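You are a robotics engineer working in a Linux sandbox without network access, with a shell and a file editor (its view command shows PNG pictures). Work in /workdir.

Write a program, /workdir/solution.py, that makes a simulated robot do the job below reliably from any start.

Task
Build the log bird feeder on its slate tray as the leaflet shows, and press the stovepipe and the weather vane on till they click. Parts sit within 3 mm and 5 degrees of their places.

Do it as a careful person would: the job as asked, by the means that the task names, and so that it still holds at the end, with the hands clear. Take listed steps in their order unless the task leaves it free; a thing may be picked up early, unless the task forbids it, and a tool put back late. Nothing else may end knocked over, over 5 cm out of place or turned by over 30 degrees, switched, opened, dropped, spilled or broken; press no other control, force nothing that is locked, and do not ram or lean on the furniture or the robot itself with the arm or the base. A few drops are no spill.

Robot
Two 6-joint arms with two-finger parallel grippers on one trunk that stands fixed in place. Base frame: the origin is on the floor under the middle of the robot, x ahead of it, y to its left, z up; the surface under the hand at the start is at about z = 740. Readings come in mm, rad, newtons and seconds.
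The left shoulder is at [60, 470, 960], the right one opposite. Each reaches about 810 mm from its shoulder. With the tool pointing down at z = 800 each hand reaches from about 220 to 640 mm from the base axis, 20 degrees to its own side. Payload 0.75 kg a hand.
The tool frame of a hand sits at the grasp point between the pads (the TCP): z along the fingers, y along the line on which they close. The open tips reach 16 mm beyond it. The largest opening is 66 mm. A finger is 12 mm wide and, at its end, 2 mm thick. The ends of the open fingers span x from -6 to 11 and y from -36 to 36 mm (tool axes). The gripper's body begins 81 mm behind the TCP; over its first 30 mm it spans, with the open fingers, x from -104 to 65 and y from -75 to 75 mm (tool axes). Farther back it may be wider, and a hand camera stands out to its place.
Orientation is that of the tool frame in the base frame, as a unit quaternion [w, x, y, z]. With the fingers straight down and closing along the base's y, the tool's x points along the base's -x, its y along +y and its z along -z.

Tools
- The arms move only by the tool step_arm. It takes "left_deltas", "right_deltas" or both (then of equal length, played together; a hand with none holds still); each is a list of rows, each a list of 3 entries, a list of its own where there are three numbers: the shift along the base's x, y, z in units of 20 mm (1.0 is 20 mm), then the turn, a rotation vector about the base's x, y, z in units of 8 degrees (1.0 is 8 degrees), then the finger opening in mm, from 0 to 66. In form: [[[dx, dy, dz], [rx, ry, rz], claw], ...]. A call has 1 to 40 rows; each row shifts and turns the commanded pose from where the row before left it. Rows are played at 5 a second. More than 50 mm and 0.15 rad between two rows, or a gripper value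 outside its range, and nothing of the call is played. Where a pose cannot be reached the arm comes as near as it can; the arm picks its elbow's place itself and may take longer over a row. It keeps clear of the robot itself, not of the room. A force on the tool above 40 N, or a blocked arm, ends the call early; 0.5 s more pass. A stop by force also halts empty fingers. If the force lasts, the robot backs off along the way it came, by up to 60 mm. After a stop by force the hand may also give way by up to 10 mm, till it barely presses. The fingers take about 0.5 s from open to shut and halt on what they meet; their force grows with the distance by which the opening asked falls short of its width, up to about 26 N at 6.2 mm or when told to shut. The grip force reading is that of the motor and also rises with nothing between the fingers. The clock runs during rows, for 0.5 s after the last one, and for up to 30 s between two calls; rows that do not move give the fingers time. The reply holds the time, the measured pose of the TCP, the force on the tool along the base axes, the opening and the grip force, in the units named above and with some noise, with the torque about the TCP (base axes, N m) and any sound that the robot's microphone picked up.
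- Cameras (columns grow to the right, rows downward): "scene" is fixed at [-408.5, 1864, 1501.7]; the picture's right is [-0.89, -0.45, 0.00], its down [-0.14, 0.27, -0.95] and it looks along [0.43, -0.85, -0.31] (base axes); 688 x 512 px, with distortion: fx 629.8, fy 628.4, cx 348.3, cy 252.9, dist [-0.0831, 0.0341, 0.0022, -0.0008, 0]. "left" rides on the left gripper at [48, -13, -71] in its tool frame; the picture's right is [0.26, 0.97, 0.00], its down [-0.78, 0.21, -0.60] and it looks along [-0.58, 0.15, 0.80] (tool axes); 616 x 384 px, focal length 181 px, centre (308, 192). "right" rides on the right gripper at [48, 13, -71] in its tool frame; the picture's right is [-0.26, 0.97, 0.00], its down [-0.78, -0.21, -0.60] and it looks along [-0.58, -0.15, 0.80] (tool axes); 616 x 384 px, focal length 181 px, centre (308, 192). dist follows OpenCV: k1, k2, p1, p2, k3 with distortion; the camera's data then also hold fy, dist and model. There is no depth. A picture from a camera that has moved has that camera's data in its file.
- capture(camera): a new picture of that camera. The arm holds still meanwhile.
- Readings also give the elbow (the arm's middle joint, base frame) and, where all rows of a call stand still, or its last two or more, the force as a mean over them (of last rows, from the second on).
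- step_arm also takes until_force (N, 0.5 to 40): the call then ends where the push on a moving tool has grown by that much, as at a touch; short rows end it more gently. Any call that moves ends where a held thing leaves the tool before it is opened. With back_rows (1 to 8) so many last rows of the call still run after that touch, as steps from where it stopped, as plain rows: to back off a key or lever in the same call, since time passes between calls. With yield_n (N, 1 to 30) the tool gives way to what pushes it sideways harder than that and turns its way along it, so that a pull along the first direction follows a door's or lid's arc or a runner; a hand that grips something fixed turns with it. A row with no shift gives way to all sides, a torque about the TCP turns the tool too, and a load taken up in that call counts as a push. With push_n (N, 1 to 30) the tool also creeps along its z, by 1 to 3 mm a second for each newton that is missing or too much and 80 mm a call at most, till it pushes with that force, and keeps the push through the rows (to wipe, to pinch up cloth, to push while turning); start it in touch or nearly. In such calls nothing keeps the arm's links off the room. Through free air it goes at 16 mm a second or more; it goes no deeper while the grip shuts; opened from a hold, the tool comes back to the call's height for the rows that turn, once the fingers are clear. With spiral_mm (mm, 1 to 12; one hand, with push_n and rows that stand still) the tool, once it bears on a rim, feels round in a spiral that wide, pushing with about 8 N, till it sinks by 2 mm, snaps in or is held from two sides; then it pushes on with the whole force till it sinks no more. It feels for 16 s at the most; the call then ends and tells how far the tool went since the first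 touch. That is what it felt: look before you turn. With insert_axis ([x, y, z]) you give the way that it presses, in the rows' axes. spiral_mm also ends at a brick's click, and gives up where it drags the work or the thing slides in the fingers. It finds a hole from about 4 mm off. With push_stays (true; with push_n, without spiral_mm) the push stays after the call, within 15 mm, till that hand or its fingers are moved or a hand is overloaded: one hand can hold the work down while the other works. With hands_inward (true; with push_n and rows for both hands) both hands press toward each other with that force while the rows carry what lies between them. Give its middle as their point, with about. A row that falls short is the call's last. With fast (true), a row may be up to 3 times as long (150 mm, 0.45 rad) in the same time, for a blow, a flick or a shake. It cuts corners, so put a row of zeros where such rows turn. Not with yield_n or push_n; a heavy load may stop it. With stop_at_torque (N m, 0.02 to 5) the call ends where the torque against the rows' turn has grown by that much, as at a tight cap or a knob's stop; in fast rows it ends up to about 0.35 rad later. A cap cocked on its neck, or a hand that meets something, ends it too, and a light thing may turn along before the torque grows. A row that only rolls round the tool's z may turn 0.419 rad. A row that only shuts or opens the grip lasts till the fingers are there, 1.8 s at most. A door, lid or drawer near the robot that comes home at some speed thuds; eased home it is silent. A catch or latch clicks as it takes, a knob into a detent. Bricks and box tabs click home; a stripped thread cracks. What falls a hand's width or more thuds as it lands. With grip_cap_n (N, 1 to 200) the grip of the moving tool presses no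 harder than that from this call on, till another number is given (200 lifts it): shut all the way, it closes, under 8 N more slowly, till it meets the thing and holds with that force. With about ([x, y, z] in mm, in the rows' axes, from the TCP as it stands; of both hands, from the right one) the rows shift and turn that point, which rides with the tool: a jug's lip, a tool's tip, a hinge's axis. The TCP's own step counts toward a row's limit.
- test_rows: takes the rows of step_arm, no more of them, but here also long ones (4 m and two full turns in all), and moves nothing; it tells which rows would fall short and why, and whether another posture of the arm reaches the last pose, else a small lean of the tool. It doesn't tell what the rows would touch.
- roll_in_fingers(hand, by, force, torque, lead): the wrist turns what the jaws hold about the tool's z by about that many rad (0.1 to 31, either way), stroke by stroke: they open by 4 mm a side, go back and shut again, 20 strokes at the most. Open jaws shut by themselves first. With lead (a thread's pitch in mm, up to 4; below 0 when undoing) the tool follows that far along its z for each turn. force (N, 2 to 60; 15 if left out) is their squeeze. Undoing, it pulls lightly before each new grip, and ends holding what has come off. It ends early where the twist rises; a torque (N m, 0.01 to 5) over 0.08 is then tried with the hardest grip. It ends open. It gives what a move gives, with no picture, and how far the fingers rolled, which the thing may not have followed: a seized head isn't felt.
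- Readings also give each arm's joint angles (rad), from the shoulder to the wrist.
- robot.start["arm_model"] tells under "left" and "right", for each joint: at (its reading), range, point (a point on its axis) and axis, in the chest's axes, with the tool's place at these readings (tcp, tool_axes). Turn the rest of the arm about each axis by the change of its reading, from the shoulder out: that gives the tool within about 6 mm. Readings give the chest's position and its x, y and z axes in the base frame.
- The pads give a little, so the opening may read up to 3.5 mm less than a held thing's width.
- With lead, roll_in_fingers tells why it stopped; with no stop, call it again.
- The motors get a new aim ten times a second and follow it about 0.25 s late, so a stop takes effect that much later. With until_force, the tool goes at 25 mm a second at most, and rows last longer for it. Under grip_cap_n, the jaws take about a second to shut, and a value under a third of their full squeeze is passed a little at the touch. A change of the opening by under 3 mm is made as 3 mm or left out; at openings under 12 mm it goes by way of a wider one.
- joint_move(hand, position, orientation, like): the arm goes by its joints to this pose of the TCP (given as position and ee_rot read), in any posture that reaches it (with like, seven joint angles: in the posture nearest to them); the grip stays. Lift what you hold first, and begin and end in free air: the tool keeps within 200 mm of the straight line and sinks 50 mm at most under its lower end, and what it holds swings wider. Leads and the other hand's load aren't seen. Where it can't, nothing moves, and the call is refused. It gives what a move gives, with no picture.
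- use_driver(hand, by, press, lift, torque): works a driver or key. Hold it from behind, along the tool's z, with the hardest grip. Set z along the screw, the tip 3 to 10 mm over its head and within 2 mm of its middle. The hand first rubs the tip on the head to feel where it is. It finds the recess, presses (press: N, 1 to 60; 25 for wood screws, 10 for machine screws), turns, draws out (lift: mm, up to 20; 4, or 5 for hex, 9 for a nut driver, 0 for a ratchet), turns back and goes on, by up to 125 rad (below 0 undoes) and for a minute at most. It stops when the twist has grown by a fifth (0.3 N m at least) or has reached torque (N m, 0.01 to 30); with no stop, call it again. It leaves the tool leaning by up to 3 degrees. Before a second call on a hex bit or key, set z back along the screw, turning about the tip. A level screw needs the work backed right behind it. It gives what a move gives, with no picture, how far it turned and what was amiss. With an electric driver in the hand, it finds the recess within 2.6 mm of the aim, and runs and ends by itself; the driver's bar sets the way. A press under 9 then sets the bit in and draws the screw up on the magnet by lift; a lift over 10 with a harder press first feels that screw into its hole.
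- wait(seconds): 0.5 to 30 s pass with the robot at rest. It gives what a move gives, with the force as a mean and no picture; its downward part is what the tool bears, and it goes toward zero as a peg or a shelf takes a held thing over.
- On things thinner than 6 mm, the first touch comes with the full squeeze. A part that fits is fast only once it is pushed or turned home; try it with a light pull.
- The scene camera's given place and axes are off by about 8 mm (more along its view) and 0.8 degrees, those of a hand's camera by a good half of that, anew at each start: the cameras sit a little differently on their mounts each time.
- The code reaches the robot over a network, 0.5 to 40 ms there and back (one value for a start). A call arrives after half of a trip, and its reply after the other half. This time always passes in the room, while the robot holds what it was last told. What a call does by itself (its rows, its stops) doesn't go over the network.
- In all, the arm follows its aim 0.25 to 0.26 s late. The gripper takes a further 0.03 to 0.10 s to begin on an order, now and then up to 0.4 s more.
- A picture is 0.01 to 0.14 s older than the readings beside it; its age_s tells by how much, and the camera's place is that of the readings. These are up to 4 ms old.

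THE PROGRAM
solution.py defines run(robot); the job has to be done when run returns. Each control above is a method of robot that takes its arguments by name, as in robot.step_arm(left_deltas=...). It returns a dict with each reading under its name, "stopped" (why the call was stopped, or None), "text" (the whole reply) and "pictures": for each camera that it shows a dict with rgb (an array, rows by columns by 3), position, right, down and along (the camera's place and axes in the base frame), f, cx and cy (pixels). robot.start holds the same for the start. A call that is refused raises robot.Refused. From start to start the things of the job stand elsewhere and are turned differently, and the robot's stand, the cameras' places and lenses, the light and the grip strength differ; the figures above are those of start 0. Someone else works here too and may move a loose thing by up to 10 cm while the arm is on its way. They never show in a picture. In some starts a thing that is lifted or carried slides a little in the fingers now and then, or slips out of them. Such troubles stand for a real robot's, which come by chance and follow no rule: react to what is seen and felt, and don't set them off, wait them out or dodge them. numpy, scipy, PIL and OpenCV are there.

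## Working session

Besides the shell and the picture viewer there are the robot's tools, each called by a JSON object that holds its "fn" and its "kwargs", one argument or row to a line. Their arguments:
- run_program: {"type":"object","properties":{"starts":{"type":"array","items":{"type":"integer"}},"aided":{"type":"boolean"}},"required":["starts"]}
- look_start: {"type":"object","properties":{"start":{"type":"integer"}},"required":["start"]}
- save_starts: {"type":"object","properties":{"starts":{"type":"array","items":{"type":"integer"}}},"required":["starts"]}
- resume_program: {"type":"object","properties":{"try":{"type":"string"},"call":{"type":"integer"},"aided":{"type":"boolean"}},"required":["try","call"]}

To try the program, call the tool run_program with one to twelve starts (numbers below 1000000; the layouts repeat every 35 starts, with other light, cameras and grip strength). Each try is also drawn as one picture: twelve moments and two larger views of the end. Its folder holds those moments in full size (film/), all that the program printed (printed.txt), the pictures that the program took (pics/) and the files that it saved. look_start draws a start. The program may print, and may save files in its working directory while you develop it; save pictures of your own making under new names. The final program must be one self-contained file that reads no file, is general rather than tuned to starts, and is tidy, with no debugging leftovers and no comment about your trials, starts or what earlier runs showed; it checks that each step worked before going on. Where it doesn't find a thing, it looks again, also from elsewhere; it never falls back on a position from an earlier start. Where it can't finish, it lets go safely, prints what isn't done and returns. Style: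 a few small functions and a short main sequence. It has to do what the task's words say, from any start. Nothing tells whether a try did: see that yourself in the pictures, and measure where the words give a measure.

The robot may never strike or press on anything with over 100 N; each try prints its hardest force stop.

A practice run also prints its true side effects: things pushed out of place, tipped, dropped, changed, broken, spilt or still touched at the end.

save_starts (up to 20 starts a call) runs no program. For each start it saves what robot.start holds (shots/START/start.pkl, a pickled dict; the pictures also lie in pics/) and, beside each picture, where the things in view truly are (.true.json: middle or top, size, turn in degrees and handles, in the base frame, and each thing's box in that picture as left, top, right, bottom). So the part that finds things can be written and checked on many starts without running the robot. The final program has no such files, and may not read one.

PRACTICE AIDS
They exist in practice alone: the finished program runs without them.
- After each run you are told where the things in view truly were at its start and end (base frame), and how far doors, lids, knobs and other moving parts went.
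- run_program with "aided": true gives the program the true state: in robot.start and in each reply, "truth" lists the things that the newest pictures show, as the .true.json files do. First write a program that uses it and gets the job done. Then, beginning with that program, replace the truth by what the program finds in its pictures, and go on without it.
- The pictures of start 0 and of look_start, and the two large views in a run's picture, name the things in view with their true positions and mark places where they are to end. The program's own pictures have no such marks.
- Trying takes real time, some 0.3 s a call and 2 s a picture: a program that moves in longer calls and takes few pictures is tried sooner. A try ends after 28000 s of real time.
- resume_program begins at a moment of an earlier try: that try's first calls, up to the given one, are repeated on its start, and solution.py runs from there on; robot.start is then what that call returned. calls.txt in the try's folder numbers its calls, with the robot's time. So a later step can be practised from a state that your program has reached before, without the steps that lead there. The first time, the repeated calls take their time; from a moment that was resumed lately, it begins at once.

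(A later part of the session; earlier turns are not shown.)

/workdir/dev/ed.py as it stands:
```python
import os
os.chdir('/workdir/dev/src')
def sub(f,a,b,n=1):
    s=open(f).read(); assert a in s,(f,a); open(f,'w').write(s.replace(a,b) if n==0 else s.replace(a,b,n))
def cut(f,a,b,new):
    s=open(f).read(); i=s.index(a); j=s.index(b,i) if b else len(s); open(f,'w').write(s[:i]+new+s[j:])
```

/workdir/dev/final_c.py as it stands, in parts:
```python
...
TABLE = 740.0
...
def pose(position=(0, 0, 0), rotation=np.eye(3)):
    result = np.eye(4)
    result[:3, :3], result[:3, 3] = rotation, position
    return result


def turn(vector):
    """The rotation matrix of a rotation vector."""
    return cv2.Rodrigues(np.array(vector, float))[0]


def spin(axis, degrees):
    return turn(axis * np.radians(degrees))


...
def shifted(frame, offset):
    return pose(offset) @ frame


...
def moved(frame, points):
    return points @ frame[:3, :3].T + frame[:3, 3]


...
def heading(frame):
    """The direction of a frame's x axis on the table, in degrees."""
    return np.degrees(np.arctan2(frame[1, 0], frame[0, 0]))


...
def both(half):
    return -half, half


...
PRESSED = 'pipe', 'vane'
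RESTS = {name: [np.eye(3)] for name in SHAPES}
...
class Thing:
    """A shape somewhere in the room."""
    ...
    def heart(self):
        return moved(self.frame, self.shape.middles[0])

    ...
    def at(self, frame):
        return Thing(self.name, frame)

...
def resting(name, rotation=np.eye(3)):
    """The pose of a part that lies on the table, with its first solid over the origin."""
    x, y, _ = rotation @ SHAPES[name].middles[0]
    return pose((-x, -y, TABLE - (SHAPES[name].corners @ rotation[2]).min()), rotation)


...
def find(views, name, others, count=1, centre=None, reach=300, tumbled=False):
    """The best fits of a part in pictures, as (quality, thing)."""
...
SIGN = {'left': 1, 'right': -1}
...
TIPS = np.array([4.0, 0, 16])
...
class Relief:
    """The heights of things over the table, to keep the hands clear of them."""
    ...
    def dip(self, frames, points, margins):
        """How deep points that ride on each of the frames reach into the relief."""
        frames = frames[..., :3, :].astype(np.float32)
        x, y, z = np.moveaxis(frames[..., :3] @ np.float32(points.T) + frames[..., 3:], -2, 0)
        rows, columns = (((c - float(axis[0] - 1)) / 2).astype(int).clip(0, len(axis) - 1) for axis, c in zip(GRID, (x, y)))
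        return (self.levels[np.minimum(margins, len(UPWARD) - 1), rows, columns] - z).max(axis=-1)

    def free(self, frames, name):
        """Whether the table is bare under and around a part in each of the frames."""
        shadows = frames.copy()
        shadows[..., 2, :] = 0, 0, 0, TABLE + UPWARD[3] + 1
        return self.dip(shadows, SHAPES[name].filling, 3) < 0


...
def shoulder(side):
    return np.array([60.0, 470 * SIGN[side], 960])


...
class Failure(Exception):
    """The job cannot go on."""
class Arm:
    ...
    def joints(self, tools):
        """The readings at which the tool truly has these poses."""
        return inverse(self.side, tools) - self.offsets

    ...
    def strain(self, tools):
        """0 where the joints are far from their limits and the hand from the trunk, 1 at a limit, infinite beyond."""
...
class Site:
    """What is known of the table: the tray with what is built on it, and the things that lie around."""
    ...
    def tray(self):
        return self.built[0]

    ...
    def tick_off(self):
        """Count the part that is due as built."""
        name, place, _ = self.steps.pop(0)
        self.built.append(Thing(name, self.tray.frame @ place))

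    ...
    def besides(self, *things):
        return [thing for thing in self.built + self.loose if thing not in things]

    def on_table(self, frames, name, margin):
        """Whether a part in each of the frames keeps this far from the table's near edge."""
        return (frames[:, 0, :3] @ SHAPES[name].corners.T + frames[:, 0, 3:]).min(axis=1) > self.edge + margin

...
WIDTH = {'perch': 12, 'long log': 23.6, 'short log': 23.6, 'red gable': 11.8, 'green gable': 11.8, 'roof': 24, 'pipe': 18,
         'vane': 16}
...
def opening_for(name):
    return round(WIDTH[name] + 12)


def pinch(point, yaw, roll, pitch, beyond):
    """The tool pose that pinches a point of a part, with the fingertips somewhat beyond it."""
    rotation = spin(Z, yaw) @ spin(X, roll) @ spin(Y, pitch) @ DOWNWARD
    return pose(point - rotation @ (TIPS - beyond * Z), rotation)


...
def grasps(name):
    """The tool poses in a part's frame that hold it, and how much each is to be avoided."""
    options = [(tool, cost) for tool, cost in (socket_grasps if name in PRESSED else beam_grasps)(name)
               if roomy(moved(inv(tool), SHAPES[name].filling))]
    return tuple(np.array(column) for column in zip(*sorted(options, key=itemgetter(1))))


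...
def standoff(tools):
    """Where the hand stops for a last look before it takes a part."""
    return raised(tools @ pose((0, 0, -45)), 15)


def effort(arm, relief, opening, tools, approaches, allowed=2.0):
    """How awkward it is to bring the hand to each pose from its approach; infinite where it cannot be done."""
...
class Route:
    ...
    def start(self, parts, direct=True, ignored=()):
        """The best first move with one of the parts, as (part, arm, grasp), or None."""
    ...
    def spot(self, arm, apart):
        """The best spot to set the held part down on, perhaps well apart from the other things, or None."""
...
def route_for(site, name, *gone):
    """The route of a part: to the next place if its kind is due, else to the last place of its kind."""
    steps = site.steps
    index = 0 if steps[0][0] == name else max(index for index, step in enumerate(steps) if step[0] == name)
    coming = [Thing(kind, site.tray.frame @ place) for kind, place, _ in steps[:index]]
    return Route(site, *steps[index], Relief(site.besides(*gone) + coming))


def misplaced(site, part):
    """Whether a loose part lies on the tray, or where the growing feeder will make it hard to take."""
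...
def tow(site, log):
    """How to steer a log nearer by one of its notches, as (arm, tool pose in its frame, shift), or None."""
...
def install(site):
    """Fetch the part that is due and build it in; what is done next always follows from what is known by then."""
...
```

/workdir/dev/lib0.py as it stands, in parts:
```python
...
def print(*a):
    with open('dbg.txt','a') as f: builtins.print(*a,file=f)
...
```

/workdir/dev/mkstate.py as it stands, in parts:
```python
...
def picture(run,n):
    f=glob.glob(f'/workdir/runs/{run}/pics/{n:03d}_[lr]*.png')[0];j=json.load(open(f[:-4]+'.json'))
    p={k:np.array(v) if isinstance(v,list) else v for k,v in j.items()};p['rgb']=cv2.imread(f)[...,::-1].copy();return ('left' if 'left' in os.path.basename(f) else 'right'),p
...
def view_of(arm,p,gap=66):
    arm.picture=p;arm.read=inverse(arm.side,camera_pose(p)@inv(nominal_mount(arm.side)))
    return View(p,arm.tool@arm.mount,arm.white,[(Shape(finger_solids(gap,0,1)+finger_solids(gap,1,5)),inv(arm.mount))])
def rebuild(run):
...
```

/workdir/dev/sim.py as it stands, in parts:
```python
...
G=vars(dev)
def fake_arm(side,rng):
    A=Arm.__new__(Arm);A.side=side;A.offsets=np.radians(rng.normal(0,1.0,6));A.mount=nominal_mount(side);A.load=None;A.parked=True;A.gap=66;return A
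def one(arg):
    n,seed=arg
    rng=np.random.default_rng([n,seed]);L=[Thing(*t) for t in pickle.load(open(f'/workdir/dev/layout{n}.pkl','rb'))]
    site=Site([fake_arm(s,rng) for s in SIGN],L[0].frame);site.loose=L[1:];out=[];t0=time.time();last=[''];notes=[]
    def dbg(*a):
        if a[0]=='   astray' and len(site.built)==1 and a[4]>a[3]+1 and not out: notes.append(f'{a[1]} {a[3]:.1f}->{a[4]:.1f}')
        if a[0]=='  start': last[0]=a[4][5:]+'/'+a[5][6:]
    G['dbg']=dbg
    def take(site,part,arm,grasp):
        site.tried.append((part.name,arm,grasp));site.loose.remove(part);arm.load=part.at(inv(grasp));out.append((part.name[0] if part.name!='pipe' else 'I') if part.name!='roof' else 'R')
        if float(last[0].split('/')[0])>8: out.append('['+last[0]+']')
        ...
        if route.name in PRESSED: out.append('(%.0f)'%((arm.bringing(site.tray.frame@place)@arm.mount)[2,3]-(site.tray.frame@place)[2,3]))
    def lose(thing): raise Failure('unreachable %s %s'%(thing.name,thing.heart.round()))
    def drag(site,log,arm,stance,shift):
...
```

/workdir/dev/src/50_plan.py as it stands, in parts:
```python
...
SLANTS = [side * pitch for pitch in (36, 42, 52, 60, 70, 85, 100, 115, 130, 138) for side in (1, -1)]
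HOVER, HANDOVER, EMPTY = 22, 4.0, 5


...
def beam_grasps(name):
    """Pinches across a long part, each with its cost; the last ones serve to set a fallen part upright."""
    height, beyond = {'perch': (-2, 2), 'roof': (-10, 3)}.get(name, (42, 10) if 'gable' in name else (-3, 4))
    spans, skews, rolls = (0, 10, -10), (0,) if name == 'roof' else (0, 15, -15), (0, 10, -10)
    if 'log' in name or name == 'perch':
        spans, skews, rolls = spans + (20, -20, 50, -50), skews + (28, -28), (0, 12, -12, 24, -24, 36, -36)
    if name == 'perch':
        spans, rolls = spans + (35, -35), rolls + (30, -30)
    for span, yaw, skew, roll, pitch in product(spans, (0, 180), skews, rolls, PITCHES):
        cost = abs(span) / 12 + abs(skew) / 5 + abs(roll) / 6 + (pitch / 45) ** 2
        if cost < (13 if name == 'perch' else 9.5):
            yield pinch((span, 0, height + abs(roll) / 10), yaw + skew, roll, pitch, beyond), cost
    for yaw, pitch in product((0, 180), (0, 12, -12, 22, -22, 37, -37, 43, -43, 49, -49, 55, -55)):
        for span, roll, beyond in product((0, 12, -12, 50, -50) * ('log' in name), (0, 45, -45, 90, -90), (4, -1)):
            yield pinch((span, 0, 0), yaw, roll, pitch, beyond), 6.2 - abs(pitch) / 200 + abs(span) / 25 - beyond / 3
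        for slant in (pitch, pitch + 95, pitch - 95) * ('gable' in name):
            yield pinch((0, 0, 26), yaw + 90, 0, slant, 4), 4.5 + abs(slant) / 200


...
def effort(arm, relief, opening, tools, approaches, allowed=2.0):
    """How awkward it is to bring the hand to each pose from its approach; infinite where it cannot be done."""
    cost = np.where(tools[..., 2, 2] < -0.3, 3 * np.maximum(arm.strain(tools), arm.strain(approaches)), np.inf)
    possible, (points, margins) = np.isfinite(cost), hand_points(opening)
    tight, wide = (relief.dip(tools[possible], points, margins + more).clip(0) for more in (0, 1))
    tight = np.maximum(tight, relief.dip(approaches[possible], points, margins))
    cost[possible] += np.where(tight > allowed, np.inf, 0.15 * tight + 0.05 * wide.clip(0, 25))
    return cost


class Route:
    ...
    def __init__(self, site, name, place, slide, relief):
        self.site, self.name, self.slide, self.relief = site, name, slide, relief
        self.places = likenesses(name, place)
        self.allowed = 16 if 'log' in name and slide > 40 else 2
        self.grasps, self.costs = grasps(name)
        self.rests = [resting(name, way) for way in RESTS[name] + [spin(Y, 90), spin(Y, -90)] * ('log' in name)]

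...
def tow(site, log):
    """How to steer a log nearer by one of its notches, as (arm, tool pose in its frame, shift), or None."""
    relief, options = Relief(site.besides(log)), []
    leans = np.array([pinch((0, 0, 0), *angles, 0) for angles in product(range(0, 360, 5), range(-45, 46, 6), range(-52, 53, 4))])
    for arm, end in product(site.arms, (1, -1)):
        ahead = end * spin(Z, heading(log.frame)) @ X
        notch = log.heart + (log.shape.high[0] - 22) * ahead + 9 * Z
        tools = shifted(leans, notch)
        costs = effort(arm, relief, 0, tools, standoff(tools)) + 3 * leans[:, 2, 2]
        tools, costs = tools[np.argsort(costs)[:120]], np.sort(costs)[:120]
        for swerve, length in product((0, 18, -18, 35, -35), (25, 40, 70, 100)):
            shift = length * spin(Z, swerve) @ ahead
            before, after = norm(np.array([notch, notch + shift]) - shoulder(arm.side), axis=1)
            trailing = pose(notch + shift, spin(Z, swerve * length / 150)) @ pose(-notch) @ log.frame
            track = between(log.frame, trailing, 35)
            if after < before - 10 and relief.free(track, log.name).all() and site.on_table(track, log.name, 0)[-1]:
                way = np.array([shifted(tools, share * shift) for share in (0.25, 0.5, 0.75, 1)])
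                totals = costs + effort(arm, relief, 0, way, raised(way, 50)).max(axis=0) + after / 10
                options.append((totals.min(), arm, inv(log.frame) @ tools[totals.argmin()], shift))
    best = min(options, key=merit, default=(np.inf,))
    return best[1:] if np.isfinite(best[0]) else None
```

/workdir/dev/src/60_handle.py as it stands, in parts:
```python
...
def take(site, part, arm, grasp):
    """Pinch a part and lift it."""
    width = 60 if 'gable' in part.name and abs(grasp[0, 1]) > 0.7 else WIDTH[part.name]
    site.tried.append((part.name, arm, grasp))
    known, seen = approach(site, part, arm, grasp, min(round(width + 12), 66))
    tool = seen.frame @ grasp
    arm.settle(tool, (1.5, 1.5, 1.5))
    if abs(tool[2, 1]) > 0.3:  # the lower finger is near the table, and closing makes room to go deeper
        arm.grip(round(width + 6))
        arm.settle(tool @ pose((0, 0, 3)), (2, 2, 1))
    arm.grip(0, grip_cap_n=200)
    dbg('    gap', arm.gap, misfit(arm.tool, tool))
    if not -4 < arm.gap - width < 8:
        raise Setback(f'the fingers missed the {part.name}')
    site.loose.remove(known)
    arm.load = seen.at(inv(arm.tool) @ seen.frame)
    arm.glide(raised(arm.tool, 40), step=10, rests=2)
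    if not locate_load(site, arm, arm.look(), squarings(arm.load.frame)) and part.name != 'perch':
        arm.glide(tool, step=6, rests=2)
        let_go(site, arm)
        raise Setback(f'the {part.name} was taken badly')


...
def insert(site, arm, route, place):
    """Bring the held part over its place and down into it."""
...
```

```bash
cd /workdir/dev; cat > t_res.py <<'EOF'
from mkstate import *
def stage(run,k,keep):
    site=rebuild(run)
    for _ in range(k): site.tick_off()
    site.loose=[t for t in site.loose if t.name not in('perch','long log','short log')]+keep
    return site
def lying(name,x,y,yaw,roll=0): return Thing(name,pose((x,y,0),spin(Z,yaw))@resting(name,spin(X,roll)))
def takecost(site,part,things):
    held,costs=grasps(part.name);tools=part.frame@held
    return [(effort(a,Relief(things),opening_for(part.name),tools,standoff(tools))+costs).min() for a in site.arms]
if __name__=='__main__':
    site=stage('057_start7141',0,[]);v=view_of(site.arms[0],picture('057_start7141',343)[1],36)
    lf=[t for t in site.loose if t.name=='leaflet'][0];print(moved(lf.frame,lf.shape.corners[-8:]).round())
    for q,t in find([v],'long log',site.besides(),centre=np.array([720,270,752]),reach=130,tumbled=True): print(q,t.heart,heading(t.frame))
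    log=lying('long log',785,259,81);site=stage('057_start7141',11,[log,lying('short log',613,266,102),lying('short log',633,52,63)])
    print('take',takecost(site,log,site.besides(log)),'tow',tow(site,log))
    relief=Relief(site.besides(log));print('free',relief.free(log.frame[None],log.name))
    leans = np.array([pinch((0, 0, 0), *angles, 0) for angles in product(range(0, 360, 5), range(-45, 46, 6), range(-52, 53, 4))])
    for end in (1,-1):
        notch=log.heart+45*end*spin(Z,81)@X+9*Z;tools=shifted(leans,notch);a=site.arms[0]
        st=a.strain(tools);print(end,norm((notch-shoulder('left'))[:2]),np.isfinite(st).sum(),np.isfinite(effort(a,relief,0,tools,standoff(tools))).sum())
    for k in (0,6,10,13):
        log=lying('short log',626,59,93);site=stage('057_start7137',k,[log]);print(k,takecost(site,log,site.built+[t for t in site.loose if t.name=='leaflet']),misplaced(site,log))
    lf=[t for t in site.loose if t.name=='leaflet'][0];print(moved(lf.frame,lf.shape.corners[-8:]).round())
EOF
python t_res.py
```

```text
[[ 694. -275.  740.]
 [ 842. -281.  998.]
 [ 714.  145.  739.]
 [ 862.  138.  997.]
 [ 695. -275.  740.]
 [ 843. -281.  997.]
 [ 715.  145.  739.]
 [ 863.  138.  996.]]
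0.8500813798091543 [786.84 260.15 749.3 ] 84.34946355369658
take [np.float64(inf), np.float64(inf)] tow None
free [ True]
1 750.7477254417581 0 0
-1 762.0497705163532 0 0
0 [np.float64(8.272222834320303), np.float64(inf)] False
6 [np.float64(8.272222834320303), np.float64(inf)] False
10 [np.float64(8.272222834320303), np.float64(inf)] False
13 [np.float64(8.272222834320303), np.float64(inf)] False
[[ 768. -178.  741.]
 [ 911. -137.  998.]
 [ 651.  225.  742.]
 [ 793.  266.  999.]
 [ 769. -178.  740.]
 [ 912. -137.  998.]
 [ 651.  225.  741.]
 [ 794.  266.  998.]]
```

```bash
cd /workdir/dev; python - <<'EOF'
import pickle,numpy as np
s=pickle.load(open('/workdir/shots/1/start.pkl','rb'))
for k,v in s['arm_model']['left'].items():
    if k=='joints':
        for j in v: print(j)
    else: print(k,v)
print(s['left_joint angles'],s['left_position'])
EOF
grep -rn "out of reach\|joints allow" /workdir/runs/0[3-5]*/dbg.txt | cut -c1-260 | head -12
```

```text
at [0.71785, 0.17593, 0.0, 1.51634, -0.00035, 1.46206, 0.71646]
range [[-3.05433, 3.05433], [-1.81514, 1.22173], [0.0, 0.0], [0.03491, 3.10669], [-3.05433, 3.05433], [-1.8326, 2.19911], [-3.05433, 3.05433]]
point [[60.0, 470.0, -48.0], [60.0, 470.0, 0.0], [60.0, 470.0, 0.0], [143.7, 396.9, 285.0], [293.2, 266.3, 260.7], [368.0, 201.0, 248.6], [367.0, 201.9, 143.9]]
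axis [[0.0, 0.0, -1.0], [0.6578, 0.7532, 0.0], [0.0, 0.0, 0.0], [0.6578, 0.7532, 0.0], [-0.7476, 0.653, 0.1212], [0.6579, 0.7531, 0.0004], [0.0094, -0.0087, 0.9999]]
slides [False, False, False, False, False, False, False]
tcp [366.2, 202.7, 48.9]
tool_axes [[-1.0, 0.0007, 0.0086], [0.0007, 1.0, 0.0086], [-0.0086, 0.0087, -0.9999]]
[0.717, 0.176, 0.0, 1.517, 0.0, 1.463, 0.717] [366.4, 202.5, 1008.8]
/workdir/runs/037_start1/dbg.txt:270:      [332] left hand out of reach, approached as far as the arm can=row 1 (row 1: the arm can't take that pose from this posture; short by 0.0 mm and 0.052 rad)
/workdir/runs/037_start1/dbg.txt:271:  SETBACK a pose was out of reach
/workdir/runs/039_start4/dbg.txt:181:      [249] right hand out of reach, approached as far as the arm can=row 9 (row 9: the arm would meet the robot's body; short by 4.0 mm and 0.0 rad)
/workdir/runs/039_start4/dbg.txt:182:  SETBACK a pose was out of reach
```

```bash
cd /workdir/dev; cat > orders.py <<'EOF'
"""record the table before each first take, as the planner would go through a layout"""
from sim import *
def record(n):
    rng=np.random.default_rng([n,0]);L=[Thing(*t) for t in pickle.load(open(f'/workdir/dev/layout{n}.pkl','rb'))]
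    site=Site([fake_arm(s,rng) for s in SIGN],L[0].frame);site.loose=L[1:];out=[];G['dbg']=lambda *a:None
    def take(site,part,arm,grasp):
        out.append(dict(n=n,k=len(site.built)-1,part=site.loose.index(part),loose=[(t.name,t.frame) for t in site.loose],tray=site.tray.frame,offsets=[a.offsets for a in site.arms]))
        site.tried.append((part.name,arm,grasp));site.loose.remove(part);arm.load=part.at(inv(grasp))
    def set_down(site,arm,spot): site.loose.append(arm.load.at(spot));arm.load=None
    def let_go(site,arm,room=0): arm.load=None
    N=lambda *a:True
    def lose(thing): raise Failure('unreachable')
    def drag(site,log,arm,stance,shift): site.loose[site.loose.index(log)]=log.at(shifted(log.frame,shift))
    G.update(drag=drag,take=take,set_down=set_down,let_go=let_go,insert=N,inspect=N,seat_perch=N,press_home=N);site.search=lambda names:None;site.lose=lose
    try:
        while site.steps: install(site)
    except Failure as e: print(n,'FAIL',e)
    return out
if __name__=='__main__':
    with Pool(2) as p: R=sum(p.map(record,range(35)),[])
    pickle.dump(R,open('/workdir/dev/orders.pkl','wb'));print(len(R))
EOF
export OMP_NUM_THREADS=1 OPENBLAS_NUM_THREADS=1; time python orders.py; grep -h -B3 -A1 "refound" ../runs/0[34]*/dbg.txt | grep -E "start |refound" | head -60 | cut -c1-120
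```

```text
  start perch [355.8 27.6 746.2] left cost 0.0 grasp 0.0 direct
    refound perch [295.8 44.6 746.9] 0.58
  start perch [295.8 44.6 746.9] left cost 0.0 grasp 0.0 direct
    refound perch [266.7 116.0 745.8] 0.38
  start long log [393.2 355.9 752.4] left cost 5.8 grasp 1.3 direct
    refound long log [443.1 333.0 752.7] 0.67
  start long log [328.2 -655.7 753.5] right cost 0.1 grasp 0.1 direct
    refound long log [416.1 -678.6 752.0] 0.26
  start long log [445.3 -654.8 753.5] right cost 0.1 grasp 0.1 direct
    refound long log [557.1 -689.5 752.0] 0.22
  start short log [433.0 74.6 836.8] left cost 0.0 grasp 0.0 direct
    refound short log [568.9 29.9 759.5] 0.76
  start long log [429.9 353.5 751.6] left cost 7.1 grasp 2.3 direct
    refound long log [417.3 307.0 751.5] 0.27
  start long log [235.9 -553.6 751.8] right cost 4.5 grasp 2.1 direct
    refound long log [241.7 -584.6 756.5] 0.21
  start long log [449.9 -24.4 826.4] left cost 16.0 grasp 4.6 staged
    refound long log [468.3 -34.4 857.7] 0.27
  start long log [478.0 -649.1 754.5] right cost 3.5 grasp 0.9 direct
    refound long log [424.3 -649.4 759.2] 0.29
  start long log [361.4 -640.2 762.3] right cost 9.9 grasp 4.9 staged
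    refound long log [241.8 -566.8 752.2] 0.39
  start long log [237.7 -320.6 751.3] right cost 6.4 grasp 2.1 direct
    refound long log [237.5 -397.9 752.2] 0.45
  start long log [452.6 -20.1 828.5] left cost 16.0 grasp 4.7 staged
    refound long log [466.4 -33.8 843.1] 0.22
  start long log [237.9 -318.8 751.5] right cost 6.4 grasp 2.1 direct
    refound long log [237.4 -391.1 751.9] 0.48
  start long log [561.4 363.6 751.9] left cost 0.1 grasp 0.1 direct
    refound long log [562.0 374.7 753.1] 1.07
    refound long log [470.4 346.8 757.7] 0.27
  start short log [522.3 -493.3 751.8] right cost 0.1 grasp 0.0 direct
    refound short log [530.3 -502.4 752.0] 1.07
  start long log [386.7 405.8 752.1] left cost 1.6 grasp 0.4 direct
    refound long log [386.1 395.7 752.0] 0.92
  start short log [542.5 135.4 751.2] left cost 3.0 grasp 0.2 direct
    refound short log [471.8 141.8 750.9] 0.92
  start short log [347.2 59.7 751.8] right cost 0.5 grasp 0.2 direct
    refound short log [345.8 51.6 750.8] 1.07
  start short log [734.0 329.7 750.9] left cost 11.5 grasp 4.2 staged
    refound short log [788.1 312.3 750.1] 1.07
  start short log [421.4 141.2 752.2] left cost 1.7 grasp 0.2 direct
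    refound short log [398.5 118.9 752.1] 1.12
  start pipe [401.8 -497.2 750.4] right cost 2.3 grasp 1.1 direct
    refound pipe [394.4 -581.8 749.5] 0.94
  start vane [385.5 -253.5 748.9] right cost 0.9 grasp 0.4 direct
    refound vane [387.8 -248.6 748.8] 0.77
    refound perch [294.2 76.6 745.8] 0.79
  start perch [506.1 -99.4 776.0] right cost 1.7 grasp 0.0 direct
    refound perch [501.6 -114.4 760.5] 0.70
  start long log [238.7 -555.2 751.8] right cost 6.5 grasp 2.1 direct
    refound long log [240.6 -584.7 752.3] 0.45
  start long log [310.8 304.5 752.3] left cost 0.5 grasp 0.2 direct
    refound long log [302.1 227.6 751.6] 0.90
  start vane [384.2 -367.0 748.8] right cost 0.9 grasp 0.4 direct
    refound vane [371.4 -360.7 747.6] 0.67
  start vane [479.3 -129.5 748.9] right cost 0.9 grasp 0.4 direct
    refound vane [476.2 -127.8 748.7] 0.75
  start perch [234.5 261.5 744.1] left cost 6.8 grasp 2.0 direct
    refound short log [296.7 242.9 749.1] 0.70multiprocessing.pool.RemoteTraceback: 
"""
Traceback (most recent call last):
  File "/workdir/dev/orders.py", line 16, in record
    while site.steps: install(site)
                      ~~~~~~~^^^^^^
  File "/workdir/dev/src/60_handle.py", line 450, in install
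    return secure(site)
  File "/workdir/dev/src/60_handle.py", line 402, in secure
    seat_perch(site, place, end=-1)
    ~~~~~~~~~~^^^^^^^^^^^^^^^^^^^^^
TypeError: record.<locals>.<lambda>() got an unexpected keyword argument 'end'
"""

The above exception was the direct cause of the following exception:

Traceback (most recent call last):
  File "/workdir/dev/orders.py", line 20, in <module>
    with Pool(2) as p: R=sum(p.map(record,range(35)),[])
                             ~~~~~^^^^^^^^^^^^^^^^^^
TypeError: record.<locals>.<lambda>() got an unexpected keyword argument 'end'

real	0m7.210s
user	0m12.019s
sys	0m1.081s
```

```bash
cd /workdir/dev; sed -i 's/N=lambda \*a:True/N=lambda *a,**k:True/' orders.py sim.py; export OMP_NUM_THREADS=1 OPENBLAS_NUM_THREADS=1; time python orders.py
```

```text
782
real	5m40.558s
user	9m32.698s
sys	0m45.921s
```

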